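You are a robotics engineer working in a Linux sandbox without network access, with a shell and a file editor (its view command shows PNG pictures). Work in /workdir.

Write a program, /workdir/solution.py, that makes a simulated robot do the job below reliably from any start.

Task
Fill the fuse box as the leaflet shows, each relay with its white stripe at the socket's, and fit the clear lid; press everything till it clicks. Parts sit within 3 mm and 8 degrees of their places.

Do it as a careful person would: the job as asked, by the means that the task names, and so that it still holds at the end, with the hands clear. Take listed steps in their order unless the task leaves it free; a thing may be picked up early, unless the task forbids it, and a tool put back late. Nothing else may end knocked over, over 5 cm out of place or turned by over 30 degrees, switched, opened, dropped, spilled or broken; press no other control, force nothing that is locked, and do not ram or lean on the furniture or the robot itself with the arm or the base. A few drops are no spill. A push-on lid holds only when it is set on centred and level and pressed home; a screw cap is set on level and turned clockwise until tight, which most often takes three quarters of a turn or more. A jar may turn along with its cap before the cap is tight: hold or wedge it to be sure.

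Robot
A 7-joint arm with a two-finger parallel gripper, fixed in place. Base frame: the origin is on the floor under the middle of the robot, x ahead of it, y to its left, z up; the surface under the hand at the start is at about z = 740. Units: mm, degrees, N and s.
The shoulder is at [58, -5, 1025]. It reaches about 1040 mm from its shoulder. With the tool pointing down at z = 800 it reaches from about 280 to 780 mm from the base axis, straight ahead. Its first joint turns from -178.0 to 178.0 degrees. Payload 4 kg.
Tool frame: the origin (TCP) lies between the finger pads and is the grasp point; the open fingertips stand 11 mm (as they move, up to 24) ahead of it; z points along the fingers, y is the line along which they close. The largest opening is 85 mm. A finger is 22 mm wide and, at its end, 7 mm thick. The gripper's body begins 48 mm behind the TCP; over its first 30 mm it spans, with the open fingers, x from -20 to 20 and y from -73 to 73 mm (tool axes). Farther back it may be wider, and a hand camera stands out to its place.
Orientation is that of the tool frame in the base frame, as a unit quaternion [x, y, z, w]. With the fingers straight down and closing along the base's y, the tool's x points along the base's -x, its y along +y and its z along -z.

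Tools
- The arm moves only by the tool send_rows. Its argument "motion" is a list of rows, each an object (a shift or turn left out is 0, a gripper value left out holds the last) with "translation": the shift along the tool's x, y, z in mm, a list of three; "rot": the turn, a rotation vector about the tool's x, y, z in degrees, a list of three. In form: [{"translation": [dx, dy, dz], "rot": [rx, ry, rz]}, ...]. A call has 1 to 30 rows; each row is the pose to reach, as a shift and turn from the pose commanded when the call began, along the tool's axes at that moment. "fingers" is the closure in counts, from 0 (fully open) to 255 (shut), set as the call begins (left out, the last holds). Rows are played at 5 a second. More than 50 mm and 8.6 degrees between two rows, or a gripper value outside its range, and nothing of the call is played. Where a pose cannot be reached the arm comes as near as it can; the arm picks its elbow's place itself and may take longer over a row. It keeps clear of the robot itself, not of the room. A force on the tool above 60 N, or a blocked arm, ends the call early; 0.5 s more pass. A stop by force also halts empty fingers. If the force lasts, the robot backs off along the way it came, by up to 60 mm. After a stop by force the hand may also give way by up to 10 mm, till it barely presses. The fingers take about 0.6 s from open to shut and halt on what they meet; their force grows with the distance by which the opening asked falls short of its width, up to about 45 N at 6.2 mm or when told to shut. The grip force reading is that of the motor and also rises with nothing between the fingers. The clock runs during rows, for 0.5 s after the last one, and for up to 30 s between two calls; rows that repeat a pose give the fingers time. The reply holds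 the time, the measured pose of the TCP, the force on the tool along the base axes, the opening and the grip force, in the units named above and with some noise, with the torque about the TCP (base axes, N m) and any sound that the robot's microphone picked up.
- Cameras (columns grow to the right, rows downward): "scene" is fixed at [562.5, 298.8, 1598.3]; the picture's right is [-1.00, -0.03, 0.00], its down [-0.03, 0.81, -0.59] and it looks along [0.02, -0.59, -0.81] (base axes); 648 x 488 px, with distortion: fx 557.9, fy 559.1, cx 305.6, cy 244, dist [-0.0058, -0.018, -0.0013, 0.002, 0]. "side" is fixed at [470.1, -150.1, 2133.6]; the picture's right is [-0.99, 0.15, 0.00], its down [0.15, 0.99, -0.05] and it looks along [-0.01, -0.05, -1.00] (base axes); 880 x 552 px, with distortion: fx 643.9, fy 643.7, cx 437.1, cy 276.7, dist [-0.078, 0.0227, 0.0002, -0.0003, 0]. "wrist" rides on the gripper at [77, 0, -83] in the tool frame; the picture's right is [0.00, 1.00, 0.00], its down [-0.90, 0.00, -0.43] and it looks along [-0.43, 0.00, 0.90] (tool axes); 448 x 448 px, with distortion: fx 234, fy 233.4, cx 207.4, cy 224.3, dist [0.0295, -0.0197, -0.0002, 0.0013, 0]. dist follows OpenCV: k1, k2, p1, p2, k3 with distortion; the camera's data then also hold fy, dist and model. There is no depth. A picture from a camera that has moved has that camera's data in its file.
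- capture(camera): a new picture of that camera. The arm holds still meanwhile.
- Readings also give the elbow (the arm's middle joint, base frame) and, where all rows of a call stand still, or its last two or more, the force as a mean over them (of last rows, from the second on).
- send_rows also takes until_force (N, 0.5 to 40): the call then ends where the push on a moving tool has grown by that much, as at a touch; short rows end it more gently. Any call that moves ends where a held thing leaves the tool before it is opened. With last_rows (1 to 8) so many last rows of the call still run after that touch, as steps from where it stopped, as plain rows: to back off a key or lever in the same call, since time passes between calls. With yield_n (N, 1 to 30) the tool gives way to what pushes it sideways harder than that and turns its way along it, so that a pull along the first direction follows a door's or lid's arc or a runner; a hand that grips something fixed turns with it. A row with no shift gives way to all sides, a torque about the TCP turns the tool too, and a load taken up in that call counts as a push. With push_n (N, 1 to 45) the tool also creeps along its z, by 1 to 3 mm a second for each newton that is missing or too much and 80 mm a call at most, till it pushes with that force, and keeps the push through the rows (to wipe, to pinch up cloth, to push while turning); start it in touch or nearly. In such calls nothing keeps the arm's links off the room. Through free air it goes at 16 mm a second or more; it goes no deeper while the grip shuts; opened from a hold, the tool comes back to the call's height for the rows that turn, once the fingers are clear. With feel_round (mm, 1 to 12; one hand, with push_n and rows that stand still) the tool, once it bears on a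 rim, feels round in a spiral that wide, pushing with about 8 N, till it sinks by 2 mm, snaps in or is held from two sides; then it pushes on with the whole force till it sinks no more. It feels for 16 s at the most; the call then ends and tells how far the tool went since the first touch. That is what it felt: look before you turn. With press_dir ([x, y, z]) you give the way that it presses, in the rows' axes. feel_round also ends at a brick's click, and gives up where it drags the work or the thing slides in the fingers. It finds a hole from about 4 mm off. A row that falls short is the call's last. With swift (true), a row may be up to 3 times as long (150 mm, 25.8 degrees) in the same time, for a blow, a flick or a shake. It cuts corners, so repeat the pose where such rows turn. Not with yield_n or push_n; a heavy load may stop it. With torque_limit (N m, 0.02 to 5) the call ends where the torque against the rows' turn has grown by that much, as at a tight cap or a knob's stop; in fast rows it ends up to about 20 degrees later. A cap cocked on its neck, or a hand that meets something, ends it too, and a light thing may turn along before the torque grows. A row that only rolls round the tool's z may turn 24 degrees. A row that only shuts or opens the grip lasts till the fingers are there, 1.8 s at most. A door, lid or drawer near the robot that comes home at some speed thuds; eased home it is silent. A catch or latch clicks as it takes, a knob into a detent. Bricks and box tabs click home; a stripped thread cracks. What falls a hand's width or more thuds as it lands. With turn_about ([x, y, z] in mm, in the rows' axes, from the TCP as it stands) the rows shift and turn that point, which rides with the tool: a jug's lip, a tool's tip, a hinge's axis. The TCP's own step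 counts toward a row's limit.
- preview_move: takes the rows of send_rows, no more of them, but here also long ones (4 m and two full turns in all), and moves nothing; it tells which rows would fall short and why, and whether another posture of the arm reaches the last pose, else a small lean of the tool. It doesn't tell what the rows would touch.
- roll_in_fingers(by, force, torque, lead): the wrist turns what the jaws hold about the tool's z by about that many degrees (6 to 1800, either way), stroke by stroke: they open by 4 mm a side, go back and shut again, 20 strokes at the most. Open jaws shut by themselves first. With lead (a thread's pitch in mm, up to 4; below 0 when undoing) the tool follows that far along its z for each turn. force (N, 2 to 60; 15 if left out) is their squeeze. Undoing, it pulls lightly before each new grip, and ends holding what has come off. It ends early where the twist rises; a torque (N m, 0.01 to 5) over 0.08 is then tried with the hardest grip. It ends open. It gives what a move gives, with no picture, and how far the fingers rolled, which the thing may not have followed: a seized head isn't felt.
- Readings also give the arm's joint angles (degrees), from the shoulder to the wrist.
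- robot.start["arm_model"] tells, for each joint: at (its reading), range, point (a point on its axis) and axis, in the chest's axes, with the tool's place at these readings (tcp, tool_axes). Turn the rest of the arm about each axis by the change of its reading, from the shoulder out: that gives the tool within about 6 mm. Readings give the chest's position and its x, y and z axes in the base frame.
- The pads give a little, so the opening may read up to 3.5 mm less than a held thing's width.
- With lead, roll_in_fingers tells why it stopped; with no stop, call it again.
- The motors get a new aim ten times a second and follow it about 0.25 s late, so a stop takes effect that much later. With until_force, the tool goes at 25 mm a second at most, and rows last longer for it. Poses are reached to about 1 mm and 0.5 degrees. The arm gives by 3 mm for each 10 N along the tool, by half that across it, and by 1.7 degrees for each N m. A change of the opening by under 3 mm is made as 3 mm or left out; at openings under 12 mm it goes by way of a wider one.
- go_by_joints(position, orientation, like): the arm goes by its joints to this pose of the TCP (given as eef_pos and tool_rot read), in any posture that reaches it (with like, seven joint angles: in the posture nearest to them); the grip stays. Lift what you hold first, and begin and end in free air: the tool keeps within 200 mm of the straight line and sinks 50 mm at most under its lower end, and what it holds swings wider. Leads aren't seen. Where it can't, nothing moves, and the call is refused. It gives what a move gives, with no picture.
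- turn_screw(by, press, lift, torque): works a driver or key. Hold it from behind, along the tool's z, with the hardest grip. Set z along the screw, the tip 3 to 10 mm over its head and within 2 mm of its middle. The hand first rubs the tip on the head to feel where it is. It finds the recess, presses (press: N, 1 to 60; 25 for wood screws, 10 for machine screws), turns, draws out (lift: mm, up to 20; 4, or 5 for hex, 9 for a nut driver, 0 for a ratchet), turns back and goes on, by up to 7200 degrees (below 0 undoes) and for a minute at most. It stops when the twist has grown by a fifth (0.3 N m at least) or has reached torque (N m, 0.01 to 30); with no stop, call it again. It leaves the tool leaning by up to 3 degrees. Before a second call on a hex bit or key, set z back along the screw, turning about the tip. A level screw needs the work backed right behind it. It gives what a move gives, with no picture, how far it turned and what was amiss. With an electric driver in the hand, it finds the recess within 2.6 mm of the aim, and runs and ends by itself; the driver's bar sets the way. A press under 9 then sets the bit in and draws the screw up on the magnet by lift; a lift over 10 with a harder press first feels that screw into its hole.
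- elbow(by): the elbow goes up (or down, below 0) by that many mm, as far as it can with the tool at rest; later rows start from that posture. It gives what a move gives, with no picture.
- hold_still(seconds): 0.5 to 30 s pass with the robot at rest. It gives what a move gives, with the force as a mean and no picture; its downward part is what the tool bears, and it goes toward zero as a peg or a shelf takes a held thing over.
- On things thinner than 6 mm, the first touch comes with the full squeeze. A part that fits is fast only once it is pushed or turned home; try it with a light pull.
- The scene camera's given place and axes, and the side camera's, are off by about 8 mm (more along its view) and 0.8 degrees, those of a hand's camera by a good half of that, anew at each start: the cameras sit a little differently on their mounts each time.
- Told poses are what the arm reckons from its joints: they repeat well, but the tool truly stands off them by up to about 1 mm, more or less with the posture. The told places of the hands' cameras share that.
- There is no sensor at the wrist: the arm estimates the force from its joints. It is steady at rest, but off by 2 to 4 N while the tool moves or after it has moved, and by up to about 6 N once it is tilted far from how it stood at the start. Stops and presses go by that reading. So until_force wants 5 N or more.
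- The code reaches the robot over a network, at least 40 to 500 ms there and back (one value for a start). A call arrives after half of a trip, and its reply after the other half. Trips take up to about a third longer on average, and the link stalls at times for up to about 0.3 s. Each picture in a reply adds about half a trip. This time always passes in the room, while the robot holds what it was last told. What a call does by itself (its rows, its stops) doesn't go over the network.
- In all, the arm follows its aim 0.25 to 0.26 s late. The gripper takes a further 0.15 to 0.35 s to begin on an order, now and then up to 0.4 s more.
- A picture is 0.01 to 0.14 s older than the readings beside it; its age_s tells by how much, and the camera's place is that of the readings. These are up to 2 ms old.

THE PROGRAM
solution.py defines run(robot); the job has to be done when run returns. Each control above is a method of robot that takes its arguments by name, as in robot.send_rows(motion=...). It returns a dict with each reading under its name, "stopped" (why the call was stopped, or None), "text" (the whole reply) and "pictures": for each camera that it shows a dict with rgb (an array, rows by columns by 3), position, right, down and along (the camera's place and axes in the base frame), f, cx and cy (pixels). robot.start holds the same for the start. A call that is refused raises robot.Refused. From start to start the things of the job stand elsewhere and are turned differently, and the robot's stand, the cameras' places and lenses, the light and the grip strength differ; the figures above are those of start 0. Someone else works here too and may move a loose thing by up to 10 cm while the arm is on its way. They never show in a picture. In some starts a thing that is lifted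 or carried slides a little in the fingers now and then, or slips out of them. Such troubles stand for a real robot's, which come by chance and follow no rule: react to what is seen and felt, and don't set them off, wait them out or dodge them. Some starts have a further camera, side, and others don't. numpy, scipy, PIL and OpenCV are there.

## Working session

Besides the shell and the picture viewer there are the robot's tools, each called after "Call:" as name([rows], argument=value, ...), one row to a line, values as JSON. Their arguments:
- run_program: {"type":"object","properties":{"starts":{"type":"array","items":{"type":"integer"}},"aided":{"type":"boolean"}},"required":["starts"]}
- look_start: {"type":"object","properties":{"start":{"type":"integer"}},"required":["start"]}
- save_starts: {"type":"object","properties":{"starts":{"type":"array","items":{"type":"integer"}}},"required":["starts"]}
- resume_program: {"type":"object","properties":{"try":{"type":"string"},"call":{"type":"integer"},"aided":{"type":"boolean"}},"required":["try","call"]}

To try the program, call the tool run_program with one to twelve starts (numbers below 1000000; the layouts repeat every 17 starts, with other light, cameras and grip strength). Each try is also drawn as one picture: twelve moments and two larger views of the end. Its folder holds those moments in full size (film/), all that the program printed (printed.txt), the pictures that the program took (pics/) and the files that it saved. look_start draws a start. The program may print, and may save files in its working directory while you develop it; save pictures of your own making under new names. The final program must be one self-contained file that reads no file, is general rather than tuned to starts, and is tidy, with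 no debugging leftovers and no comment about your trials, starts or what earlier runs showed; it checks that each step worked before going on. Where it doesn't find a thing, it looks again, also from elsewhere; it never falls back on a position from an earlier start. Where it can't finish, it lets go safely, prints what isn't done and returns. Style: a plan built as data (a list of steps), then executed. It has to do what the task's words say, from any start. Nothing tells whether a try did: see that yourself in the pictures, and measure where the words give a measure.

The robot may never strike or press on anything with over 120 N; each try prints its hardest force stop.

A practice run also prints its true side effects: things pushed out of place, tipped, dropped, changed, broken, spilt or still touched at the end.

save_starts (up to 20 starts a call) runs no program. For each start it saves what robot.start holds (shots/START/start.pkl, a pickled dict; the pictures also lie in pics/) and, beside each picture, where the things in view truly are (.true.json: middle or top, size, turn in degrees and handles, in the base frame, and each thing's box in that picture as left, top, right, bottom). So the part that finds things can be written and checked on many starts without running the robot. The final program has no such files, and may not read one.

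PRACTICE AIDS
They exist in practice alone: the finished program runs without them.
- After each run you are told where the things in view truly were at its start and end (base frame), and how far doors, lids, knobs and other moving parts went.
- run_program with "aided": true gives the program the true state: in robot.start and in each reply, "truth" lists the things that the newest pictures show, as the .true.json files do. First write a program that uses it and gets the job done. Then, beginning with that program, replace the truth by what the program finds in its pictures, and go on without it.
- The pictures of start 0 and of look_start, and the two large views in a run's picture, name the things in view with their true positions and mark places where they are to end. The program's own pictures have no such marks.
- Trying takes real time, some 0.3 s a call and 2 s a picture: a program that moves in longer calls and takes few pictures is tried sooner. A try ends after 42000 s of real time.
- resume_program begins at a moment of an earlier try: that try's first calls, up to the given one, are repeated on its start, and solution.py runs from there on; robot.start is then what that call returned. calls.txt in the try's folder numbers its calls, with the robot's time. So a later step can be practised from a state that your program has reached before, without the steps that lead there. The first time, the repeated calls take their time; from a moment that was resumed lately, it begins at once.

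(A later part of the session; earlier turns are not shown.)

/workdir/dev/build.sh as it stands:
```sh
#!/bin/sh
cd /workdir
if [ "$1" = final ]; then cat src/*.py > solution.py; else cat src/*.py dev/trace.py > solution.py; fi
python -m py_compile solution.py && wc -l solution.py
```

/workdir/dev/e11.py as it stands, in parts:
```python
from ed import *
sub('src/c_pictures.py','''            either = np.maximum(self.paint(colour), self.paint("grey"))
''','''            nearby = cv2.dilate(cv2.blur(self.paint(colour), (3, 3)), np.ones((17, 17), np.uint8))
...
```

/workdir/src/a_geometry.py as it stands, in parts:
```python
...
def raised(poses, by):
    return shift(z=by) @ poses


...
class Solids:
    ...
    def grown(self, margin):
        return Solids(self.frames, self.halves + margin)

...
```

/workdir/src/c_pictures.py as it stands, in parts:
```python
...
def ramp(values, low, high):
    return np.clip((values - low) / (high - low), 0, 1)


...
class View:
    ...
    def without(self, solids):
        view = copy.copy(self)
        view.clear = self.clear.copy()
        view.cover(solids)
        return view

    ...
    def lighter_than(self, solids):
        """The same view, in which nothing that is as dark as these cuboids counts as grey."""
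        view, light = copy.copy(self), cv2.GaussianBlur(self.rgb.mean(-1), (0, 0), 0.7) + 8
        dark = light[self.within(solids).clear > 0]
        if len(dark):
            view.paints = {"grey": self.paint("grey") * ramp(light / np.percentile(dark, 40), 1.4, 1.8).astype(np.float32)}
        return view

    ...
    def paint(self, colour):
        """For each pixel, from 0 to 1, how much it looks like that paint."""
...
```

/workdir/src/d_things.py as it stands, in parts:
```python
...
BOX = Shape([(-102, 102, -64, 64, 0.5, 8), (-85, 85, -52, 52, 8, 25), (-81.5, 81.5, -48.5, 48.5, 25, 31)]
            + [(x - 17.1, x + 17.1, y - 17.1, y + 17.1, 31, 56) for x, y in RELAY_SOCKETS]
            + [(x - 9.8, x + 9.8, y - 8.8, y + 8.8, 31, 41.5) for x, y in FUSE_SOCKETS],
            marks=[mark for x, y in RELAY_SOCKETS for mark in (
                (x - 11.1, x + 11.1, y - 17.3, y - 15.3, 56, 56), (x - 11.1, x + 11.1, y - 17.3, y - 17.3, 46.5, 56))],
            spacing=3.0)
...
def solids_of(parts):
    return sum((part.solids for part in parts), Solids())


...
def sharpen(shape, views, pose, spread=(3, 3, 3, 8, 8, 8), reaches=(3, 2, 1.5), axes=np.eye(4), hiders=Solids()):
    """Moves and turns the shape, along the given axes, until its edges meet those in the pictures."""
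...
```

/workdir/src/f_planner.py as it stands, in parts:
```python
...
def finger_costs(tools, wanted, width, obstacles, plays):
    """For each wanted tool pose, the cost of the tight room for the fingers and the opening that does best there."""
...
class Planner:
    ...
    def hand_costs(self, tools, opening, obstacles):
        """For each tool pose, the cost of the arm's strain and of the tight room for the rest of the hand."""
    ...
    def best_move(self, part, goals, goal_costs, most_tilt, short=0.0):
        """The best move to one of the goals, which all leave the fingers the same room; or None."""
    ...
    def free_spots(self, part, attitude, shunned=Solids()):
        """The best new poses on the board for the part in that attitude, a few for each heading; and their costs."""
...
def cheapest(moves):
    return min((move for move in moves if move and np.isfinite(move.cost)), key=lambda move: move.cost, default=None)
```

```bash
cd /workdir; cat src/e_bench.py
```

```text
# ---------------------------------------------------------------- looking over the bench

def box_guesses(view, level, robot_place):
    """Where the picture shows a dark oblong like the box on lighter, warmer ground: (merit, frame), best first."""
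    cell = 4.0
    xs, ys = np.meshgrid(np.arange(-300, 1000, cell), np.arange(-950, 950, cell))
    points = np.dstack([xs, ys, np.full_like(xs, level + 20)])
    logs = np.log(sample(cv2.GaussianBlur(view.rgb, (0, 0), 1.0), view.project(points)) + 20)
    light = 2 * logs[..., 0] - logs[..., 2]
    shown = view.shows(points).astype(np.float32)
    around = np.dstack(np.meshgrid(*[np.arange(-45, 46) * cell] * 2))

    def statistics(region):
        kernel = (region / region.sum()).astype(np.float32)
        share, first, second = (cv2.filter2D(shown * light ** k, -1, kernel, borderType=cv2.BORDER_CONSTANT)
                                for k in range(3))
        mean = first / np.maximum(share, 0.01)
        return share, mean, np.sqrt(np.maximum(second / np.maximum(share, 0.01) - mean ** 2, 0))

    merit, yaws = np.zeros_like(xs), np.zeros_like(xs)
    for yaw in range(0, 180, 5):
        sizes = np.abs(around @ turn(Z, yaw)[:2, :2])
        inner = statistics((sizes < (98, 60)).all(-1))
        ring = statistics((sizes < (135, 97)).all(-1) & ~(sizes < (108, 70)).all(-1))
        score = (ring[1] - inner[1] - ring[2] - 0.5 * inner[2]) * ramp(np.minimum(inner[0], ring[0]), 0.5, 0.9)
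        merit, yaws = np.maximum(merit, score), np.where(score > merit, yaw, yaws)
    guesses = []
    while len(guesses) < 2 and merit.max() > 0.15:
        best = np.unravel_index(merit.argmax(), merit.shape)
        box = frame(None, (xs[best], ys[best], level)) @ turn(Z, yaws[best])
        guesses.append((merit[best], box if apply(inverse(box), robot_place)[1] < 0 else box @ turn(Z, 180)))
        merit[np.hypot(xs - xs[best], ys - ys[best]) < 150] = 0
    return guesses


def largest_patch(views, colour, box):
    """The largest patch of that paint within the work area, as (area, place, view, pixel mask), or None."""
    best = None
    for view in views:
        count, labels, stats, centres = cv2.connectedComponentsWithStats(
            (view.paint(colour) * view.clear > 0.5).astype(np.uint8))
        if count < 2:
            continue
        places = view.on_level(centres[1:], box[2, 3] + 10)
        rays = places - view.eye
        areas = stats[1:, cv2.CC_STAT_AREA] * (rays @ view.pose[:3, 2]) ** 3 / np.linalg.norm(rays, axis=1)
        local = apply(inverse(box), places)[:, :2]
        inside = ((local > WORK_AREA[0]) & (local < WORK_AREA[1])).all(1) & (np.hypot(*rays.T[:2]) < -1.5 * rays[:, 2])
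        areas *= inside / view.focal.prod()
        index = areas.argmax()
        if areas[index] > (best[0] if best else 90):
            best = areas[index], places[index], view, labels == index + 1
    return best


def camera_stances():
    """Camera attitudes about a point at the origin, each with the direction from the point to the camera."""
    attitudes, directions = [], []
    for azimuth, elevation in itertools.product(range(0, 360, 20), (50, 64, 80)):
        aim = turn(Z, azimuth) @ turn(Y, -90 - elevation)
        for roll, pitch, pan in itertools.product(range(0, 360, 30), (0, -18), (-18, 0, 18)):
            attitudes.append(aim @ turn(Z, roll) @ turn(X, pitch) @ turn(Y, pan))
            directions.append(-aim[:3, 2])
    return np.array(attitudes), np.array(directions)


class Bench:
    """What the cameras tell: where the box and the parts are, and what the hand must keep clear of."""

    # A look: x and y of the aim in the box's frame, the hand's spin and tilt, and the camera's distance.
    FIRST_LOOK = (0, 0, 0, 35, 430)
    BOX_LOOKS = [(0, 0, 0, 25, 200), (0, -20, -80, 0, 200), (0, -10, -50, 25, 200),
                 (0, -10, 50, 25, 200), (0, -20, 80, 0, 200)]
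    GLANCES = [(0, 25), (-70, 5), (70, 5)]
    SURVEYS = [[(x, y, 0, 25, 270) for y, way in ((-190, 1), (-20, -1)) for x in range(-340, 341, 170)[::way]],
               [(x, y, spin, 15, 230) for y, way, spin in ((-230, 1, 40), (-90, -1, -40), (50, 1, 0))
                for x in range(-420, 421, 140)[::way]]]
    # Room that the hand keeps out of while it is not known what stands there.
    OVER_BENCH = Solids.spans((-900, 900, -450, 400, 0, 70))
    OVER_BOX = Solids.spans((-200, 200, -140, 160, 0, 135))

    def __init__(self, robot, arm):
        self.robot, self.arm = robot, arm
        self.stances = camera_stances()
        self.mount, self.camera_offsets, self.board_tint = CAMERA, [], None
        self.box, self.parts, self.clutter, self.unseen = None, [], Solids(), self.OVER_BENCH

    def obstacles(self, but=None):
        if self.box is None:
            return Solids.spans((-1500, 1500, -1500, 1500, 0, TABLE_LEVEL + 270))
        fixed = GROUND + LEAFLET + FENCE + BOX.solids + self.unseen
        others = [part for part in self.parts if part is not but]
        return (fixed.at(self.box) + self.clutter + solids_of(part for part in others if part.fitted)
                + solids_of(part for part in others if not part.fitted).grown(0.7))

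    def look(self, pose=None):
        """A picture from the wrist, with the hand masked out; if a pose is given, from there."""
        if pose is not None:
            self.arm.travel(pose, self.obstacles())
        view = View(self.robot.capture(camera="wrist")["pictures"]["wrist"], self.board_tint)
        self.camera_offsets.append(view.eye - (self.arm.pose @ CAMERA)[:3, 3])
        tool = frame(None, -np.median(self.camera_offsets, 0)) @ view.pose @ inverse(CAMERA)
        view.pose = tool @ self.mount
        view.cover((fingertips(self.arm.opening).grown(0.5) + knuckles(self.arm.opening) + PALM).at(tool))
        return view

    def overlook(self, box, looks):
        """The pictures from those of the looks that the arm can take."""
        self.arm.grip(FULL_OPENING)
        views = []
        for x, y, spin, tilt, distance in looks:
            aim = frame(None, apply(box, (x, y, 30)))
            outward = heading(aim[:3, 3] - self.arm.kinematics.shoulder)
            attitudes = [(turn(Z, outward + spin + 180) @ DOWN @ turn(Y, tilt + more) @ self.mount)[:3, :3]
                         for more in (0, 10, -10, 20, -20, 30)]
            poses = np.array([aim @ frame(attitude) @ shift(z=-distance - more) @ inverse(self.mount)
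                              for more in (0, 60) for attitude in attitudes])
            good = (self.arm.kinematics.ease(poses) < 5) & (hand(FULL_OPENING).gap(self.obstacles(), poses) > 15)
            if good.any():
                views.append(self.look(poses[good.argmax()]))
        return views

    # ---- the box

    def box_candidates(self):
        """Rough frames that may be the box's: from the start's pictures, then from looks around."""
        shoulder, level = self.arm.kinematics.shoulder, TABLE_LEVEL + BOARD_THICKNESS
        views = [View(picture).without(hand(FULL_OPENING).at(self.arm.pose))
                 for name, picture in self.robot.start["pictures"].items() if name != "wrist"]
        guesses = [guess for view in views + [self.look()] for guess in box_guesses(view, level, shoulder)]
        yield from (box for _, box in sorted(guesses, key=lambda guess: -guess[0])[:2])
        for azimuth in (0, -35, -70, 35, 70):
            ahead = frame(None, (*shoulder[:2], level)) @ turn(Z, azimuth) @ shift(x=580)
            for view in self.overlook(ahead, [self.FIRST_LOOK]):
                yield from (box for _, box in box_guesses(view, level, shoulder)[:1])

    def fit_box(self, views, passes, mount_spread):
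        """Corrects the box's frame and the camera's mount, and the views with it; returns the edges' support."""
        def relate(x):
            return [inverse(view.pose @ nudge(x[4:])) @ self.box @ nudge((*x[:3], 0, 0, x[3])) for view in views]

        x, support = fit_edges(BOX, views, relate, np.r_[10, 10, 10, 3, np.multiply((5, 5, 8, 1, 1, 1), mount_spread)],
                               passes, solids_of(part for part in self.parts if part.fitted).at(inverse(self.box)))
        self.box, self.mount = self.box @ nudge((*x[:3], 0, 0, x[3])), self.mount @ nudge(x[4:])
        for view in views:
            view.pose = view.pose @ nudge(x[4:])
        return support

    def measure_box(self, rough):
        """Looks at a rough frame from many sides; returns the pictures if it is the box, else None."""
        self.box = None
        views = self.overlook(rough, [self.FIRST_LOOK])
        near = [box for view in views for _, box in box_guesses(view, rough[2, 3], self.arm.kinematics.shoulder)
                if apart(box, rough)[0] < 130]
        if not near:
            return None
        self.box = near[0]
        views += self.overlook(self.box, [(0, -30, 0, 20, 300)])
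        around = apply(self.box, face_points(range(-100, 101, 10), (-115, -95, 85, 105), [0]))
        self.board_tint = np.median(tint(sample(views[-1].rgb, views[-1].project(around))), 0)
        for view in views:
            view.board_tint = self.board_tint
        outline = [(reach, "grey") for reach in (16, 10, 5, 3)]
        self.fit_box(views, outline, 0.01)
        views += self.overlook(self.box, self.BOX_LOOKS)
        support = self.fit_box(views, outline, 1.0) and self.fit_box(views, [(2.5, None), (2, None)], 0.5)
        return views if len(views) > 3 and support > 0.25 else None

    def find_box(self):
        """Measures the box and takes stock of the parts; returns whether the box was found."""
        self.box, self.mount, self.parts, self.unseen = None, CAMERA, [], self.OVER_BENCH
        for rough in self.box_candidates():
            views = self.measure_box(rough)
            if views:
                views += self.overlook(self.box, self.SURVEYS[0])
                self.fit_box(views, [(reach, None) for reach in (2.5, 2, 1.5, 1.5)], 0.5)
                self.discover(views)
                self.unseen = Solids()
                return True
            self.box, self.mount = None, CAMERA
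        return False

    # ---- the parts

    def by_box(self, place, margin):
        x, y, _ = apply(inverse(self.box), place)
        return abs(x) < 102 + margin and abs(y) < 64 + margin

    def on_box(self, place):
        return self.by_box(place, 0) and place[2] > self.box[2, 3] + 20

    def unhidden(self, views, place, colour, but=None):
        """The views that show the place, without the known things that stand before it or look alike."""
        def in_the_way(view):
            distance = np.linalg.norm(place - view.eye)
            return solids_of(part for part in others
                             if part.colour == colour or np.linalg.norm(part.place - view.eye) < distance).grown(1.0)

        others = [part for part in self.parts if part is not but and not (part.fitted and but and but.kind is LID)]
        box = BOX.solids.at(self.box)
        around = place + 5 * CORNERS
        showing = []
        for view in views:
            if not box.hide(view.eye, around).all() and angle(view.eye - place, Z) < 75:
                view = view.without(in_the_way(view))
                if view.shows(around).mean() > 0.3:
                    showing.append(view)
        return sorted(showing, key=lambda view: np.linalg.norm(place - view.eye))[:4]

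    def identify(self, kinds, colour, views, place):
        """The part of one of these kinds that the views show near the place, or None."""
        found = []
        for kind in kinds if views else ():
            shown, ground = views, (GROUND + BOX.solids[:3]).at(self.box)
            if kind is LID:
                shown, ground = [view.without(LEAFLET.at(self.box)) for view in views], GROUND.at(self.box)
            elif self.on_box(place):
                ground = None
            if kind is not LID and (self.on_box(place) if colour == "grey" else self.by_box(place, 30)):
                shown = [view.lighter_than(BOX.solids[1:].at(self.box)) for view in views]
            part, support = locate(kind, colour, shown, place, ground)
            merit = likeness(part, shown) + 1.2 * support
            if support > 0.22 and merit > (1.15 if kind is LID else 0.6) and painted_share(part, shown) > 0.18:
                found.append((coverage(kind, colour, shown, part.pose)[0][0], part))
        return max(found, key=lambda entry: entry[0])[1] if found else None

    def take_in(self, part):
        """Notes a newly found part, unless it would lie inside something else; returns whether it did."""
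        if part is None:
            return False
        in_box = part.solids[0].gap(BOX.solids[:3].at(self.box))[0] < -4
        in_other = (LEAFLET.at(self.box) + solids_of(self.parts)).reach(part.place)[1].min() == 0
        mere_print = part.spare and self.by_box(part.place, 15)
        if part.kind is LID or not (in_box or in_other or mere_print):
            self.parts.append(part)
        return part in self.parts

    def forget(self, part):
        self.parts = [other for other in self.parts if other is not part]

    def discover(self, views):
        """Forgets loose parts that the views show to be gone, and takes in what they show that is not known."""
        for part in [part for part in self.parts if not part.fitted]:
            showing = self.unhidden(views, part.place, part.colour, part)
            if len(showing) > 1 and not any(borne_out(part, view) for view in showing):
                self.forget(part)
        known = solids_of(self.parts).grown(4) + self.clutter + LEAFLET.at(self.box)
        unknown = [view.without(known) for view in views]
        for colour, kinds in KINDS.items():
            if colour == "grey":
                unknown = [view.without((BOX.solids + BOARD_LABEL).grown(3).at(self.box)) for view in unknown]
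            while patch := largest_patch(unknown, colour, self.box):
                area, place, source, mask = patch
                source.clear[mask] = 0
                fitting = [kind for kind in kinds if 0.2 < area / (4 * kind.half[0] * kind.half[2]) < 4.5]
                part = self.identify(fitting, colour, self.unhidden(views, place, colour), place)
                if self.take_in(part):
                    blot = part.solids.grown(4)
                elif area > 4000 and colour != "grey":
                    blot = self.add_clutter(source, mask)
                else:
                    blot = Solids([frame(None, place)], [(8, 8, 8)])
                for view in unknown:
                    view.cover(blot)

    def add_clutter(self, view, mask):
        """Takes a big patch for a foreign thing, to be kept clear of."""
        outline = np.argwhere(mask)[::7, ::-1].astype(float)
        local = apply(inverse(self.box), view.on_level(outline, self.box[2, 3] + 20))
        (x0, y0, _), (x1, y1, _) = local.min(0), local.max(0)
        solid = Solids.spans((x0, x1, y0, y1, -BOARD_THICKNESS, 110)).at(self.box)
        self.clutter += solid
        return solid

    def survey(self, looks):
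        self.discover(self.overlook(self.box, looks))

    def search_box(self, kind, colour):
        """Looks for a part of that sort that lies on the box."""
        views = self.overlook(self.box, self.BOX_LOOKS[:2] + self.BOX_LOOKS[-1:])
        body = BOX.solids[1:].at(self.box)
        stage = body + solids_of(part for part in self.parts if part.fitted)
        alike = solids_of(part for part in self.parts if colour in (part.colour, "grey")).grown(1.5)
        unknown = [view.lighter_than(body).within(stage.grown(2)).without(alike) for view in views]
        for _ in range(6):
            patch = largest_patch(unknown, colour, self.box)
            if not patch:
                return
            _, place, source, mask = patch
            source.clear[mask] = 0
            ray = place - source.eye
            place = source.eye + ray * ((stage + GROUND.at(self.box)).depths(source.eye, ray[None]).min() + 9 / ray[2])
            if self.take_in(self.identify([kind], colour, self.unhidden(views, place, colour), place)):
                return

    def loose(self, kind, colour):
        return [part for part in self.parts if part.kind is kind and part.colour == colour and not part.fitted]

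    def search_lid(self, place):
        x, y, _ = apply(inverse(self.box), place)
        lid = Part(LID, "grey", self.box @ shift(x, y, 60))
        views = self.overlook(self.box, [(x, y, spin, tilt, 270) for spin, tilt in self.GLANCES])
        self.take_in(self.identify([LID], "grey", self.unhidden(views, lid.place, "grey", lid), lid.place))

    def look_for(self, kind, colour, near=None):
        """Whether one more part of that sort is found: about the place, on the box, or anywhere on a closer look."""
        places = [] if near is None else [near]
        if kind is LID:
            searches = [partial(self.search_lid, place) for place in places + [self.box[:3, 3]]]
            self.unseen = self.OVER_BENCH + self.OVER_BOX
        else:
            searches = [partial(self.survey, [(x, y, spin, tilt, 220) for spin, tilt in self.GLANCES])
                        for x, y, _ in apply(inverse(self.box), np.reshape(places, (-1, 3)))]
            searches.append(partial(self.search_box, kind, colour))
        known = len(self.loose(kind, colour))
        try:
            for search_once in searches + [partial(self.survey, looks) for looks in self.SURVEYS]:
                search_once()
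                if len(self.loose(kind, colour)) > known:
                    return True
            return False
        finally:
            self.unseen = Solids()

    def close_views(self, part):
        """Pictures of the part from three sides; of one that lies, two face its ends."""
        attitudes, directions = self.stances
        cameras = attitudes.copy()
        cameras[:, :3, 3] = part.place + directions * (230 if part.kind is LID else 155)
        tools = cameras @ inverse(self.mount)
        joints, strain = self.arm.kinematics.strain(tools)
        good = np.flatnonzero(strain.min(1) < 6)
        obstacles = self.obstacles(but=part)
        good = good[hand(FULL_OPENING).gap(obstacles + part.solids, tools[good], 25) > 20]
        hidden = np.mean([(obstacles.depths(corner, directions[good]).min(1) < 230)
                          for corner in part.solids[0].grown(-2).corners()[0]], 0)
        if abs(part.pose[2, 2]) < 0.7:
            azimuths = heading(part.pose[:3, 2]) + np.array([0, 90, 180])
            azimuths[1] += 180 * (turn(Z, azimuths[1])[:3, 0] @ (part.place - self.arm.kinematics.shoulder) > 0)
        else:
            azimuths = heading(part.place - self.arm.kinematics.shoulder) + np.array([70, 180, 290])
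        self.arm.grip(FULL_OPENING)
        views, unused = [], np.ones(len(good), bool)
        for azimuth in azimuths:
            wanted = (turn(Z, azimuth) @ turn(Y, -50))[:3, 0]
            cost = (0.4 * strain[good] + np.abs(joints[good] - self.arm.joints).max(-1) / 90).min(1)
            cost += np.degrees(np.arccos(np.clip(directions[good] @ wanted, -1, 1))) / 12 + 8 * hidden
            if unused.any():
                best = good[np.where(unused, cost, np.inf).argmin()]
                views.append(self.look(tools[best]))
                unused &= directions[good] @ directions[best] < 0.92
        return views

    def inspect(self, part):
        """Measures the part and its neighbours from close by."""
        views = self.close_views(part)
        neighbours = [other for other in self.parts if other is not part and not other.fitted
                      and other.kind is not LID and np.linalg.norm(other.place - part.place) < 55]
        for thing in neighbours + [part]:
            showing = self.unhidden(views, thing.place, thing.colour, thing)
            found = self.identify([thing.kind], thing.colour, showing, thing.place) if len(showing) > 1 else None
            if found and all(borne_out(found, view) for view in showing):
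                thing.pose = found.pose
            elif thing is part:
                self.forget(part)
        self.discover(views)
        if part not in self.parts:
            raise Trouble("it is not where it was")

    def confirm(self, part):
        """Checks by one more picture that the part is still at its place, and refines that."""
        for view in self.unhidden([self.look()], part.place, part.colour, part):
            if not borne_out(part, view):
                raise Trouble("it is no longer seen at its place")
            part.pose = sharpen(part.kind, [view], part.pose, (0.7, 0.7, 0.3, 0.01, 0.01, 1))[0]

    def box_in(self, view):
        """The box's frame as this picture has it, which cancels the arm's error in this posture."""
        fitted = solids_of(part for part in self.parts if part.fitted)
        box, support = sharpen(BOX, [view.without(fitted.grown(1))], self.box, (0.6, 0.6, 0.3, 0.01, 0.01, 0.1), (2, 1.5, 1.5))
        return box

    def height_over(self, part, home):
        """By a new picture, how far the part stands above that pose in the box; None if it is not seen there."""
        view = self.look()
        error = self.box_in(view.without(part.solids.grown(3))) @ inverse(self.box)
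        hiders = (BOX.solids.at(self.box) + solids_of(other for other in self.parts if other.fitted)).at(error)
        fits = [sharpen(part.kind, [view], raised(error @ home, lift), (0.3, 0.3, 3, 0.3, 0.3, 0.5), (2.5, 2, 1.5),
                        hiders=hiders) for lift in (0, 4, 8)]
        pose, support = best_fit(fits)
        return pose[2, 3] - (error @ home)[2, 3] if support > 0.2 else None
```

```bash
cd /workdir; cat src/f_planner.py
```

```text
# ---------------------------------------------------------------- choosing grasps

LIFT = 60.0


class Grasps:
    """The ways to grip a cuboid of a part across one axis: tool poses in the part's frame, by attitude and offset."""

    def __init__(self, span, axis, extra_cost):
        cuboid = Solids.spans(span)
        centre, half = cuboid.frames[0, :3, 3], cuboid.halves[0]
        self.width = 2 * half[axis]
        face = face_points(*[[0] if a == axis else np.arange(0.25 - half[a], half[a], 0.5) for a in range(3)])
        sides, depths = (grid.ravel() for grid in np.meshgrid(np.arange(-8, 8.1, 2), np.arange(7, 22.1, 1)))
        poses, costs = [], []
        for closing, degrees in itertools.product((np.eye(3)[axis], -np.eye(3)[axis]), range(0, 360, 5)):
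            z = turn(closing, degrees)[:3, (axis + 1) % 3]
            x = np.cross(closing, z)
            tips = (face @ z).min() + depths
            area = ((np.abs(face @ x - sides[:, None]) < FINGER_HALF_WIDTH) & (face @ z < tips[:, None])).sum(1) / 4
            tools = np.tile(frame(np.column_stack([x, closing, z])), (len(sides), 1, 1))
            tools[:, :3, 3] = centre + np.outer(sides, x) + np.outer(tips - tip_depth(self.width), z)
            poses.append(tools)
            costs.append(np.where(area > 50, (1 + 150 / np.maximum(area, 1)) ** 2 + 0.02 * np.abs(sides), np.inf))
        self.poses, self.costs = np.array(poses), np.array(costs) + extra_cost

    def tilts(self, pose):
        """For each attitude, how far the tool is off pointing down while the part has this pose."""
        return np.degrees(np.arccos(np.clip(-self.poses[:, 0, :3, 2] @ pose[2, :3], -1, 1)))


@dataclass
class Move:
    """Grip a part with the tool at grasp, in the part's frame, and take it to the goal, or to short mm above it."""
    cost: float
    grasp: np.ndarray
    width: float
    opening_before: float
    opening_after: float
    goal: np.ndarray
    short: float


def finger_costs(tools, wanted, width, obstacles, plays):
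    """For each wanted tool pose, the cost of the tight room for the fingers and the opening that does best there."""
    costs = np.full((len(plays), *wanted.shape), np.inf)
    for cost, play in zip(costs, plays):
        gap = (fingertips(width + play, width) + knuckles(width + play).grown(2)).gap(obstacles, tools[wanted], 3)
        cost[wanted] = np.where(gap > 0.9, 0.5 * (3 - gap) ** 2 + 0.1 * (plays[0] - play), np.inf)
        wanted = wanted & (cost > 0.7)
    return costs.min(0), width + np.array(plays)[costs.argmin(0)]


class Planner:
    """Finds the next move for a part: into its socket if it can, else to where it is easier to take."""

    UPRIGHT = [np.eye(4)]
    LYING = [turn(axis, degrees) for axis in (X, Y) for degrees in (90, -90)]
    OVERTURNED = [turn(X, 180)]

    def __init__(self, bench):
        self.bench, self.kinematics = bench, bench.arm.kinematics
        self.grasps = {kind: [Grasps(*grip) for grip in kind.grips] for kind in (FUSE, RELAY, LID)}

    def hand_costs(self, tools, opening, obstacles):
        """For each tool pose, the cost of the arm's strain and of the tight room for the rest of the hand."""
        flat = tools.reshape(-1, 4, 4)
        cost = self.kinematics.ease(flat, raised(flat, LIFT))
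        reached = np.isfinite(cost)
        gap = (knuckles(opening) + HAND_BODY.grown(1.5)).gap(obstacles, flat[reached], 15)
        cost[reached] += np.where(gap > 2.5, ((15 - gap) / 7) ** 2, np.inf)
        return cost.reshape(tools.shape[:-2])

    def best_move(self, part, goals, goal_costs, most_tilt, short=0.0):
        """The best move to one of the goals, which all leave the fingers the same room; or None."""
        obstacles = self.bench.obstacles(but=part)
        around = obstacles + part.kind.solids[:-1].at(part.pose)
        moves = []
        for grasps in self.grasps[part.kind] if len(goals) else ():
            before, after = grasps.tilts(part.pose), grasps.tilts(goals[0])
            rows = np.flatnonzero((before < 62) & (after < most_tilt))
            if not len(rows):
                continue
            poses, cost, width = grasps.poses[rows], grasps.costs[rows], grasps.width
            taking, opening_before = finger_costs(part.pose @ poses, cost < np.inf, width, around, (18, 11, 6))
            cost = cost + taking
            leaving, opening_after = finger_costs(raised(goals[0], short) @ poses, cost < np.inf, width, obstacles, (10, 4))
            cost += leaving
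            best = np.arange(len(rows)), cost.argmin(1)
            cost = cost[best] + 2 * before[rows] / 62 + 2.5 * after[rows] / most_tilt
            cost += self.hand_costs(part.pose @ poses[best], width + 6, around)
            for row in np.argsort(cost)[:min(np.isfinite(cost).sum(), 30)]:
                chosen = row, best[1][row]
                total = cost[row] + goal_costs + self.hand_costs(goals @ poses[chosen], opening_after[chosen], obstacles)
                moves.append(Move(total.min(), poses[chosen], width, opening_before[chosen], opening_after[chosen],
                                  goals[total.argmin()], short))
        return cheapest(moves)

    def free_spots(self, part, attitude, shunned=Solids()):
        """The best new poses on the board for the part in that attitude, a few for each heading; and their costs."""
        box, obstacles = self.bench.box, self.bench.obstacles(but=part)
        resting = raised(attitude, -part.kind.whole.at(attitude).corners()[..., 2].min())
        spots = np.array([[shift(x, y) @ turned for x in range(-300, 301, 25) for y in (-125, -90, -50, 0, 30, 60)]
                          for turned in (turn(Z, yaw) @ resting for yaw in range(0, 360, 30))])
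        corners = np.einsum("ysij,kj->yski", spots[..., :3, :3], part.kind.whole.corners().reshape(-1, 3))
        on_board = np.abs(corners + spots[..., None, :3, 3] - BOARD.frames[0, :3, 3]) < BOARD.halves[0] - 12
        spots = box @ spots
        places = spots[..., :3, 3]
        gap = part.kind.whole.gap(obstacles[len(GROUND):] + shunned, spots, 50).reshape(spots.shape[:2])
        cost = (((50 - gap) / 20) ** 2 + np.linalg.norm(places - part.place, axis=-1) / 200
                + np.linalg.norm(places - box[:3, 3], axis=-1) / 200
                + np.maximum(np.linalg.norm((places - self.kinematics.shoulder)[..., :2], axis=-1) - 600, 0) / 30)
        for earlier in (part.pose, *part.earlier_poses):
            alike = np.einsum("ysij,ij->ys", spots[..., :3, :3], earlier[:3, :3]) > 2.8
            cost += 10 * (alike & (np.linalg.norm(places - earlier[:3, 3], axis=-1) < 70))
        cost[(gap < 12) | ~on_board[..., :2].all((2, 3))] = np.inf
        chosen = (cost <= np.sort(cost, 1)[:, 7:8]) & np.isfinite(cost)
        spots, cost = spots[chosen], cost[chosen]
        if len(spots) and abs(attitude[2, 2]) < 0.5:
            side = np.cross(attitude[:3, :3].T @ Z, Z)
            slanted = frame(np.column_stack([np.cross(side, -Z), side, -Z])) @ turn(Y, -45) @ shift(z=-22)
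            cost += np.minimum(self.hand_costs(spots @ slanted, 46, obstacles), 20)
        return spots, cost

    def into_socket(self, part, socket):
        """Where the fingers have no room to follow the part all the way, they only stand it in the socket."""
        if part.pose[2, 2] < 0.85:
            return None
        return cheapest(self.best_move(part, np.array([socket @ turn(Z, degrees)]), short, 27, short)
                        for degrees in part.kind.turns for short in part.kind.shorts)

    def aside(self, part, shunned=Solids()):
        """Stands the part up on a free spot or, if that is hard from here, lays it where it can be stood up."""
        def best(attitudes):
            return cheapest(self.best_move(part, *self.free_spots(part, attitude, shunned), 62) for attitude in attitudes)

        standing = best(self.UPRIGHT)
        if part.kind is LID or (standing and (standing.cost < 16 or part.earlier_poses)):
            return standing
        lying = best(self.LYING)
        if lying and (not standing or lying.cost < standing.cost - 6):
            return lying
        return standing or best(self.OVERTURNED)

    def in_the_way(self, part, room):
        """The job's other loose parts in or at that room, nearest first."""
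        others = [other for other in self.bench.parts if other is not part and not other.fitted and not other.spare]
        return sorted((other for other in others if other.solids.gap(room)[0] < 10),
                      key=lambda other: other.solids.gap(room)[0])

    def pressing_pose(self, part, home):
        """A pose in which the shut fingertips rest on the middle of the part's top when it is home."""
        tools = []
        for yaw, tilt in itertools.product(range(0, 360, 15), (0, 12, 24)):
            attitude = turn(Z, yaw) @ DOWN @ turn(X, tilt)
            corners = fingertips(0).at(attitude).corners().reshape(-1, 3)
            tip = corners[corners[:, 2] < corners[:, 2].min() + 0.1].mean(0)
            tools.append(frame(attitude[:3, :3], home[:3, 3] + part.kind.top * Z - tip))
        tools = np.array(tools)
        obstacles = self.bench.obstacles(but=part)
        cost = self.hand_costs(tools, 0, obstacles) + 40 * (1 + tools[:, 2, 2]) - fingertips(0).gap(obstacles, tools, 3)
        if not np.isfinite(cost).any():
            raise Trouble("there is no way to press it")
        return tools[cost.argmin()]

    def spot_for_held(self, part, in_hand, opening):
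        """A free spot for a part that is in the hand already."""
        obstacles = self.bench.obstacles(but=part)
        for attitude in self.UPRIGHT + (self.LYING + self.OVERTURNED) * (part.kind is not LID):
            spots, cost = self.free_spots(part, attitude)
            tools = spots @ inverse(in_hand)
            cost += self.hand_costs(tools, opening, obstacles)
            cost[fingertips(opening).gap(obstacles, tools, 3) < 0] = np.inf
            if np.isfinite(cost).any():
                return spots[cost.argmin()]
        raise Trouble("there is no spot to put it down")


def cheapest(moves):
    return min((move for move in moves if move and np.isfinite(move.cost)), key=lambda move: move.cost, default=None)
```

```bash
cd /workdir; cat src/g_job.py
```

```text
# ---------------------------------------------------------------- the job

@dataclass(frozen=True)
class Step:
    """Fitting one part. The steps of one picture of the leaflet may be taken in any order."""
    picture: int
    kind: Kind
    colour: str
    socket: tuple
    title: str


PLAN = [
    Step(2, RELAY, "grey", RELAY_SOCKETS[0], "grey relay into LAMP"),
    Step(2, RELAY, "blue", RELAY_SOCKETS[1], "blue relay into FAN"),
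    Step(3, RELAY, "grey", RELAY_SOCKETS[2], "grey relay into HORN"),
    Step(3, RELAY, "orange", RELAY_SOCKETS[3], "orange relay into A/C"),
    Step(4, FUSE, "yellow", FUSE_SOCKETS[0], "yellow 60 A fuse"),
    Step(4, FUSE, "red", FUSE_SOCKETS[1], "red 50 A fuse"),
    Step(4, FUSE, "green", FUSE_SOCKETS[2], "first green 40 A fuse"),
    Step(4, FUSE, "pink", FUSE_SOCKETS[3], "first pink 30 A fuse"),
    Step(5, FUSE, "green", FUSE_SOCKETS[4], "second green 40 A fuse"),
    Step(5, FUSE, "blue", FUSE_SOCKETS[5], "blue 20 A fuse"),
    Step(5, FUSE, "pink", FUSE_SOCKETS[6], "second pink 30 A fuse"),
    Step(6, LID, "grey", (0, 0), "clear lid"),
]
ROUNDS = 2
MOVES_PER_STEP = 14
TROUBLES_PER_STEP = 7
FIRST_PUSHES = (15, 18, 22)
GRIPPED_PRESSES = (25, 35)
FINGERTIP_PRESSES = (25, 35, 43, 50, 56)


@dataclass
class Hold:
    """A part in the fingers, and its pose in the tool's frame."""
    part: Part
    in_hand: np.ndarray
    width: float

    @property
    def load(self):
        return self.part.kind.whole.at(self.in_hand)

    def tool_for(self, pose):
        return pose @ inverse(self.in_hand)


class Job:
    def __init__(self, robot):
        self.arm = Arm(robot)
        self.bench = Bench(robot, self.arm)
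        self.planner = Planner(self.bench)
        self.hold = None

    def socket(self, step):
        return self.bench.box @ shift(*step.socket, step.kind.seat)

    def holding(self):
        return self.hold is not None and self.arm.opening > 8

    def rise(self):
        """Goes straight up, as far as the arm reaches, until the hand and its load are in free air."""
        moving = hand(self.arm.opening) + (self.hold.load if self.holding() else Solids())
        obstacles = self.bench.obstacles(but=self.hold and self.hold.part)
        poses = np.array([raised(self.arm.pose, lift) for lift in range(0, 101, 10)])
        free = moving.gap(obstacles, poses) > 25
        reached = self.arm.kinematics.joints(poses)[1].max(1) > 2
        poses = poses[reached & (np.cumsum(free) <= 1)]
        if len(poses) > 1:
            self.arm.move(poses[-1])

    # ---- taking and leaving

    def pick(self, part, move):
        arm = self.arm
        tool = part.pose @ move.grasp
        arm.travel(raised(tool, LIFT), self.bench.obstacles(), then=[tool])
        arm.grip(move.opening_before)
        self.bench.confirm(part)
        tool = part.pose @ move.grasp
        arm.move(raised(tool, 30))
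        arm.settle(raised(tool, 30), 0.5)
        if not arm.lower(tool, 3.0):
            arm.settle(tool, 0.5)
        elif apart(arm.pose, tool)[0] > 3:
            raise Trouble("the fingers met something")
        arm.grip(0)
        if abs(arm.opening - move.width) > 1.3:
            found = arm.opening
            arm.grip(move.opening_before)
            raise Trouble(f"the fingers closed to {found:.1f} mm, not {move.width:.0f} mm")
        miss = inverse(tool) @ arm.pose
        grasp = move.grasp @ nudge(np.r_[miss[:3, 3], rotation_vector(miss)] * (1, 0, 1, 0, 1, 0))
        self.hold = Hold(part, inverse(grasp), move.width)
        arm.move(raised(arm.pose, LIFT))

    def carry(self, goal, height):
        """Takes the held part to that height over the goal, and looks at how it sits in the fingers there."""
        hold = self.hold
        tool = hold.tool_for(goal)
        self.arm.travel(raised(tool, LIFT), self.bench.obstacles(but=hold.part), hold.load, then=[tool])
        self.arm.move(raised(tool, height))
        view = self.bench.look()
        if not self.holding():
            raise Trouble("it slipped out of the fingers")
        tool = view.pose @ inverse(self.bench.mount)
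        fits = [sharpen(hold.part.kind, [view], raised(tool @ hold.in_hand, -slide), (0.2, 0.2, 2, 0.3, 0.3, 0.1))
                for slide in (0, 2.5, 5, 8, 12)]
        pose, _ = max(fits, key=lambda fit: fit[1] - 0.01 * apart(fit[0], tool @ hold.in_hand)[0])
        hold.in_hand = inverse(tool) @ pose
        return view.without(hold.load.grown(2).at(tool))

    def release(self, opening):
        self.hold.part.pose = self.arm.pose @ self.hold.in_hand
        self.arm.grip(opening)
        self.hold = None
        self.arm.move(raised(self.arm.pose, LIFT))

    def put_down(self, goal, opening):
        self.hold.part.earlier_poses += (self.hold.part.pose,)
        self.carry(goal, 40)
        tool = self.hold.tool_for(goal)
        self.arm.move(raised(tool, 8))
        if not self.arm.lower(raised(tool, -8), 0.8):
            raise Trouble("the board was not felt under it")
        self.release(opening)

    # ---- fitting

    def press_till_click(self, forces):
        clicks = self.arm.clicks
        for force in forces:
            self.arm.press(force)
            if self.arm.clicks > clicks:
                return

    def set_in(self, home, forces):
        """Sets the held part into its socket and presses with these forces; returns whether it went in."""
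        arm, kind = self.arm, self.hold.part.kind
        tool, clicks = self.hold.tool_for(home), arm.clicks

        def sunk():
            return kind.way_in - (arm.pose[2, 3] - tool[2, 3])

        arm.settle(raised(tool, kind.hover), 0.5)
        if arm.lower(raised(tool, kind.way_in + 5), 4.0):
            return False
        arm.settle(raised(tool, kind.way_in + 5), 0.3)
        arm.lower(raised(tool, -4), 1.0)
        if sunk() < 2 and arm.clicks == clicks:
            arm.feel_for_hole()
        if arm.clicks == clicks:
            self.press_till_click(forces[:1])
        if arm.clicks == clicks and sunk() > 2.5:
            self.press_till_click(forces[1:])
        return arm.clicks > clicks or sunk() > 2.5

    def insert(self, move):
        """Takes the held part into its socket and lets go of it there."""
        for first_push in FIRST_PUSHES:
            view = self.carry(move.goal, self.hold.part.kind.hover)
            home = self.bench.box_in(view) @ inverse(self.bench.box) @ move.goal
            if self.set_in(home, (first_push,) + (() if move.short else GRIPPED_PRESSES)):
                self.release(move.opening_after)
                return
            self.arm.move(raised(self.hold.tool_for(move.goal), LIFT))
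        raise Trouble("it does not go into its socket")

    def press_with_fingertips(self, part, home):
        arm = self.arm
        tool = self.planner.pressing_pose(part, home)
        arm.grip(0)
        arm.travel(raised(tool, LIFT), self.bench.obstacles(), then=[tool])
        arm.move(raised(tool, part.kind.way_in + 6))
        if arm.lower(raised(tool, -4), 1.5):
            self.press_till_click(FINGERTIP_PRESSES)
        arm.move(raised(tool, LIFT))
        arm.grip(50)

    def finish(self, part, home, clicks_before):
        """Makes sure that a part that stands in its socket is home."""
        height = self.bench.height_over(part, home)
        if self.arm.clicks == clicks_before or (height or 0) > 3:
            if height is None:
                raise Trouble("it is not seen in its socket")
            self.press_with_fingertips(part, home)
            height = self.bench.height_over(part, home)
            if (height or 0) > 3 or (self.arm.clicks == clicks_before and (height is None or height > 1)):
                raise Trouble("it does not click home")
        part.pose, part.fitted = home, True

    def home_under(self, part, step):
        """The part's pose at home if it stands in the step's socket already, the right way round; else None."""
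        for degrees in part.kind.turns:
            home = self.socket(step) @ turn(Z, degrees)
            x, y, z = apply(inverse(home), part.place)
            if math.hypot(x, y) < 3 and z < part.kind.way_in - 2 and apart(home, part.pose)[1] < 8:
                return home
        return None

    def advance(self, step, troubles):
        """Moves a part for this step once; returns whether the step is done."""
        def urgency(part):
            distance = np.linalg.norm(part.place - self.arm.kinematics.shoulder)
            return 1000 * self.bench.on_box(part.place) + 200 * part.pose[2, 2] - distance

        parts = sorted(self.bench.loose(step.kind, step.colour), key=urgency, reverse=True)
        part, clicks = parts[troubles // 3 % len(parts)], self.arm.clicks
        self.bench.inspect(part)
        home = self.home_under(part, step)
        if home is None or troubles % 3 == 2:
            move = self.planner.into_socket(part, self.socket(step))
            if not move:
                self.make_way(part, self.socket(step))
                return False
            self.pick(part, move)
            self.insert(move)
            home = move.goal
        self.finish(part, home, clicks)
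        return True

    def make_way(self, part, socket):
        """Takes to a free spot what lies at the socket, else the part itself, else a part that stands by it."""
        at_socket, by_part = part.kind.whole.at(socket).grown(15), part.solids.grown(40)
        options = ([(other, at_socket) for other in self.planner.in_the_way(part, at_socket)] + [(part, Solids())]
                   + [(other, by_part) for other in self.planner.in_the_way(part, by_part)])
        for thing, room in options:
            if thing is not part:
                self.bench.inspect(thing)
            if thing in self.bench.parts and (move := self.planner.aside(thing, room)):
                self.pick(thing, move)
                self.put_down(move.goal, move.opening_after)
                return
        raise Trouble("there is no way to grip it")

    def let_go(self):
        """Sets the held part down on whatever is under it."""
        height = self.hold.load.at(self.arm.pose).corners()[..., 2].min() - TABLE_LEVEL
        self.arm.lower(raised(self.arm.pose, -height - 5), 2.0)
        self.release(self.hold.width + 10)

    def recover(self):
        """Gets the hand empty and into free air, and looks for what has fallen from it."""
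        for attempt in range(4):
            try:
                self.rise()
                if self.holding() and attempt < 2:
                    opening = self.hold.width + 10
                    self.put_down(self.planner.spot_for_held(self.hold.part, self.hold.in_hand, opening), opening)
                elif self.holding():
                    self.let_go()
                elif self.hold:
                    fallen, self.hold = self.hold.part, None
                    self.bench.forget(fallen)
                    self.bench.look_for(fallen.kind, fallen.colour, near=self.arm.pose[:3, 3])
                return
            except Trouble as trouble:
                print(f"while getting clear: {trouble}")
        raise Trouble("the hand cannot get clear")

    def do(self, step):
        """Works at the step; returns whether it is done."""
        troubles = 0
        for _ in range(MOVES_PER_STEP):
            try:
                if not (self.bench.loose(step.kind, step.colour) or self.bench.look_for(step.kind, step.colour)):
                    print(f"{step.title}: it is nowhere to be seen")
                    break
                if self.advance(step, troubles):
                    return True
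            except Trouble as trouble:
                print(f"{step.title}: {trouble}")
                self.recover()
                troubles += 1
                if troubles == TROUBLES_PER_STEP:
                    break
        return False

    def begin(self):
        """Finds the box and takes stock; where the stock falls short of the plan, it looks again from closer by."""
        wanted = Counter((step.kind, step.colour) for step in PLAN)
        for _ in range(3):
            try:
                if self.bench.find_box():
                    if any(len(self.bench.loose(*sort)) < count for sort, count in wanted.items()):
                        self.bench.survey(Bench.SURVEYS[1])
                    return
            except Trouble as trouble:
                print(f"while looking for the box: {trouble}")
                self.arm.unwind()
        raise Trouble("the fuse box is nowhere to be seen")

    def withdraw(self):
        self.arm.travel(self.arm.kinematics.aloft(self.arm.pose[:3, 3]), self.bench.obstacles())


def run(robot):
    job = Job(robot)
    left = list(PLAN)
    try:
        job.begin()
        for _, steps in itertools.groupby(PLAN, lambda step: step.picture):
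            for step in list(steps) * ROUNDS:
                if step in left and step.picture == left[0].picture and job.do(step):
                    left.remove(step)
        job.withdraw()
    except Trouble as trouble:
        print(f"stopped: {trouble}")
    print(f"not done: {', '.join(step.title for step in left)}" if left else "all parts and the lid have clicked home")
```

```bash
cd /workdir; python - <<'E'
import re
def sub(f,a,b):
    s=open(f).read(); assert s.count(a)==1,(f,a); open(f,'w').write(s.replace(a,b))
sub('src/c_pictures.py','''            view.paints = {"grey": self.paint("grey") * ramp(light / np.percentile(dark, 40), 1.4, 1.8).astype(np.float32)}
''','''            lighter = ramp(light / np.percentile(dark, 40), 1.4, 1.8).astype(np.float32)
            view.paints = {"grey": self.paint("grey") * lighter}
''')
sub('src/e_bench.py','''        fitted = solids_of(part for part in self.parts if part.fitted)
        box, support = sharpen(BOX, [view.without(fitted.grown(1))], self.box, (0.6, 0.6, 0.3, 0.01, 0.01, 0.1), (2, 1.5, 1.5))
        return box
''','''        bare = view.without(solids_of(part for part in self.parts if part.fitted).grown(1))
        return sharpen(BOX, [bare], self.box, (0.6, 0.6, 0.3, 0.01, 0.01, 0.1), (2, 1.5, 1.5))[0]
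''')
sub('src/f_planner.py','''            leaving, opening_after = finger_costs(raised(goals[0], short) @ poses, cost < np.inf, width, obstacles, (10, 4))
''','''            at_goal = raised(goals[0], short) @ poses
            leaving, opening_after = finger_costs(at_goal, cost < np.inf, width, obstacles, (10, 4))
''')
sub('src/f_planner.py','''                total = cost[row] + goal_costs + self.hand_costs(goals @ poses[chosen], opening_after[chosen], obstacles)
''','''                total = self.hand_costs(goals @ poses[chosen], opening_after[chosen], obstacles)
                total += cost[row] + goal_costs
''')
sub('src/f_planner.py','''            return cheapest(self.best_move(part, *self.free_spots(part, attitude, shunned), 62) for attitude in attitudes)
''','''            return cheapest(self.best_move(part, *self.free_spots(part, attitude, shunned), 62)
                            for attitude in attitudes)
''')
E
awk 'length>120 {print FILENAME": "FNR": "length}' src/*.py; dev/build.sh final; cp -r src keep/src_039; cat dev/trace.py
```

```text
1859 solution.py


# ---- dev trace (not part of the final program)
import pickle, time, traceback
_LOG = open("trace.txt", "w"); _T = {}; _PK = []
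def _say(*a):
    print(f"[{_T['arm'].state['time_s']:.0f}]" if 'arm' in _T else '', *a, file=_LOG, flush=True)
def _f(v): return '(' + ','.join(f'{x:.1f}' for x in np.ravel(v)) + ')'
def _inbox(p):
    b = _T['job'].bench.box
    return p if b is None else apply(inverse(b), p)
def _cen(kind, pose): return apply(pose, {'fuse': (0, 0, 0), 'relay': (0, 0, -5.5), 'lid': (0, 0, 7.8)}[kind.name])
def _err(kind, colour, pose):
    name = {'lid': 'clear lid'}.get(kind.name, f'{colour} {kind.name}').replace('grey fuse', 'white fuse')
    c = _cen(kind, pose); L = [t for t in _T.get('truth', []) if t['name'] == name]
    s = f"{name} {_f(_inbox(c))} tilt {angle(pose[:3, 2], Z):.0f}"
    if L:
        t = min(L, key=lambda t: np.linalg.norm(t['centre'] - c))
        s += f" ERR {_f((c - t['centre']) @ _T['job'].bench.box[:3, :3])} tilt {t['tilt']} yaw {(heading(pose[:3, 0]) - t['yaw'] + 90) % 180 - 90:.0f}"
    return s
def _wrap(cls, name, after=None, before=None):
    f = getattr(cls, name)
    def g(self, *a, **k):
        if before: before(self, *a, **k)
        try: r = f(self, *a, **k)
        except Trouble as e:
            if not getattr(e, 'said', 0): _say('TROUBLE in', name, e); e.said = 1
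            raise
        if after: after(self, r, *a, **k)
        return r
    setattr(cls, name, g)
class _Robot:
    def __init__(s, r): s.r = r; s.start = r.start; s.Refused = r.Refused; s.n = 0
    def __getattr__(s, n):
        def call(**k):
            out = getattr(s.r, n)(**k); s.n += 1
            if n == 'capture':
                _T['truth'] = out.get('truth', []); _T['pic'] = out; _T['npic'] = _T.get('npic', 0) + 1
            elif out.get('heard') or out.get('stopped') or n != 'send_rows' or 'push_n' in k:
                _say('   ', f'#{s.n}', n, {a: b for a, b in k.items() if a in ('push_n', 'feel_round', 'until_force')}, _T.pop('level', ''), _f(_inbox(out['eef_pos'])), 'F', _f(out['wrist_force']), 'op', out['opening'], out.get('heard', ''), (out['stopped'] or '')[:70])
            return out
        return call
def _hold(tag):
    def f(job, r, *a, **k):
        h = job.hold
        if h: _say('  ', tag, f"#{job.arm.robot.n} pic{_T['npic']}", _err(h.part.kind, h.part.colour, job.arm.pose @ h.in_hand), 'op', job.arm.opening, 'shift', _f(h.in_hand[:3, 3] - _T['ih'][:3, 3]), f"{apart(h.in_hand, _T['ih'])[1]:.1f}")
        if h: _PK.append(dict(tag=tag, pic=_T['pic'], view=r.pose, tool=job.arm.pose, mount=job.bench.mount, ih=_T['ih'], fit=h.in_hand, kind=h.part.kind.name, colour=h.part.colour, opening=job.arm.opening, tint=job.bench.board_tint, box=job.bench.box, n=_T['npic']))
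    return f
def _picked(job, r, part, move): _T['ih'] = job.hold.in_hand.copy()
_wrap(Job, '__init__', lambda j, r, *a: _T.update(job=j, arm=j.arm))
_wrap(Bench, 'fit_box', lambda b, r, *a: _say('fit_box', f'{r:.2f}', _f(b.box[:3, 3]), f'{heading(b.box[:, 0]):.2f}', 'mount', _f((inverse(CAMERA) @ b.mount)[:3, 3]), _f(rotation_vector(inverse(CAMERA) @ b.mount))))
_wrap(Bench, 'find_box', lambda b, r: [_say('   found', p, _f(_inbox(_cen(p.kind, p.pose))), f'{angle(p.pose[:3, 2], Z):.0f}') for p in b.parts] + [_say('clutter', _f(_inbox(c[:3, 3])), _f(h)) for c, h in zip(b.clutter.frames, b.clutter.halves)])
_wrap(Bench, 'survey', lambda b, r, l: _say('SURVEY', [f'{p}{_f(_inbox(p.place))}' for p in b.parts if not p.fitted]))
_wrap(Bench, 'inspect', lambda b, r, p: _say('  inspect', f"#{b.robot.n} pic{_T['npic']}", _err(p.kind, p.colour, p.pose), len(b.parts)))
_wrap(Bench, 'confirm', lambda b, r, p: _say('  confirm', f"pic{_T['npic']}", _err(p.kind, p.colour, p.pose)))
_wrap(Bench, 'box_in', lambda b, r, v: _say('   box_in', _f((inverse(b.box) @ r)[:3, 3])))
_wrap(Job, 'pick', _picked, lambda j, p, m: _say('  pick', f"cost {m.cost:.1f} w {m.width} op {m.opening_before} tilt {angle((p.pose @ m.grasp)[:3, 2], -Z):.0f}>{angle((m.goal @ m.grasp)[:3, 2], -Z):.0f} to {_f(_inbox(m.goal[:3, 3]))} up {m.goal[2, 2]:.0f} short {m.short}"))
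_wrap(Job, 'carry', _hold('carry'))
_wrap(Job, 'release', None, lambda j, o: _say('  release', _f(_inbox(_cen(j.hold.part.kind, j.arm.pose @ j.hold.in_hand)))))
_wrap(Job, 'set_in', lambda j, r, s, f: _say('  set_in', r, _f(apply(inverse(j.bench.box), (j.arm.pose @ j.hold.in_hand)[:3, 3] - s[:3, 3] + j.bench.box[:3, 3]))))
_wrap(Bench, 'height_over', lambda b, r, p, h: _say('  height', f"pic{_T['npic']}", r if r is None else f'{r:.1f}', _err(p.kind, p.colour, h)))
_wrap(Job, 'press_with_fingertips', None, lambda j, p, h: _say('  FINGERTIPS'))
_wrap(Arm, 'press', None, lambda a, f: _T.update(level=f))
_LK = []
def _looked(b, v, *a):
    _LK.append(dict(n=_T['npic'], call=b.robot.n, pose=v.pose.copy(), joints=b.arm.joints, mount=b.mount, opening=b.arm.opening, tint=b.board_tint, box=b.box, truth=_T['truth'], cam={k: x for k, x in _T['pic']['pictures']['wrist'].items() if k != 'rgb'},
                    parts=[(p.kind.name, p.colour, p.pose.copy(), p.fitted, bool(_T['job'].hold and _T['job'].hold.part is p)) for p in b.parts]))
_wrap(Bench, 'look', _looked)
_wrap(Job, 'do', None, lambda j, s: _say('STEP', s.title))
_wrap(Arm, 'unwind', None, lambda a: _say('  UNWIND', _f(a.joints)))
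_wrap(Bench, 'search_box', lambda b, r, k, c: _say('SEARCH_BOX', [f'{p}{_f(_inbox(p.place))}' for p in b.loose(k, c)]))
_wrap(Arm, 'go', lambda a, r, p: r or _say('   go fell short', _f(a.joints), _f(_inbox(a.pose[:3, 3]))))
_wrap(Kinematics, 'serves', lambda k, r, j, *p: r or _say('   not serving', _f(j)))
_wrap(Job, 'advance'); _wrap(Job, 'recover'); _wrap(Arm, 'travel')
_run = run
def run(robot):
    t = time.process_time(); r = _Robot(robot)
    try: _run(r)
    except Exception:
        _say(traceback.format_exc()); print(traceback.format_exc()[-600:])
    print(f"calls {r.n} pictures {_T.get('npic')} cpu {time.process_time() - t:.0f}")
    pickle.dump(_PK, open('holds.pkl', 'wb')); pickle.dump(_LK, open('looks.pkl', 'wb'))
```

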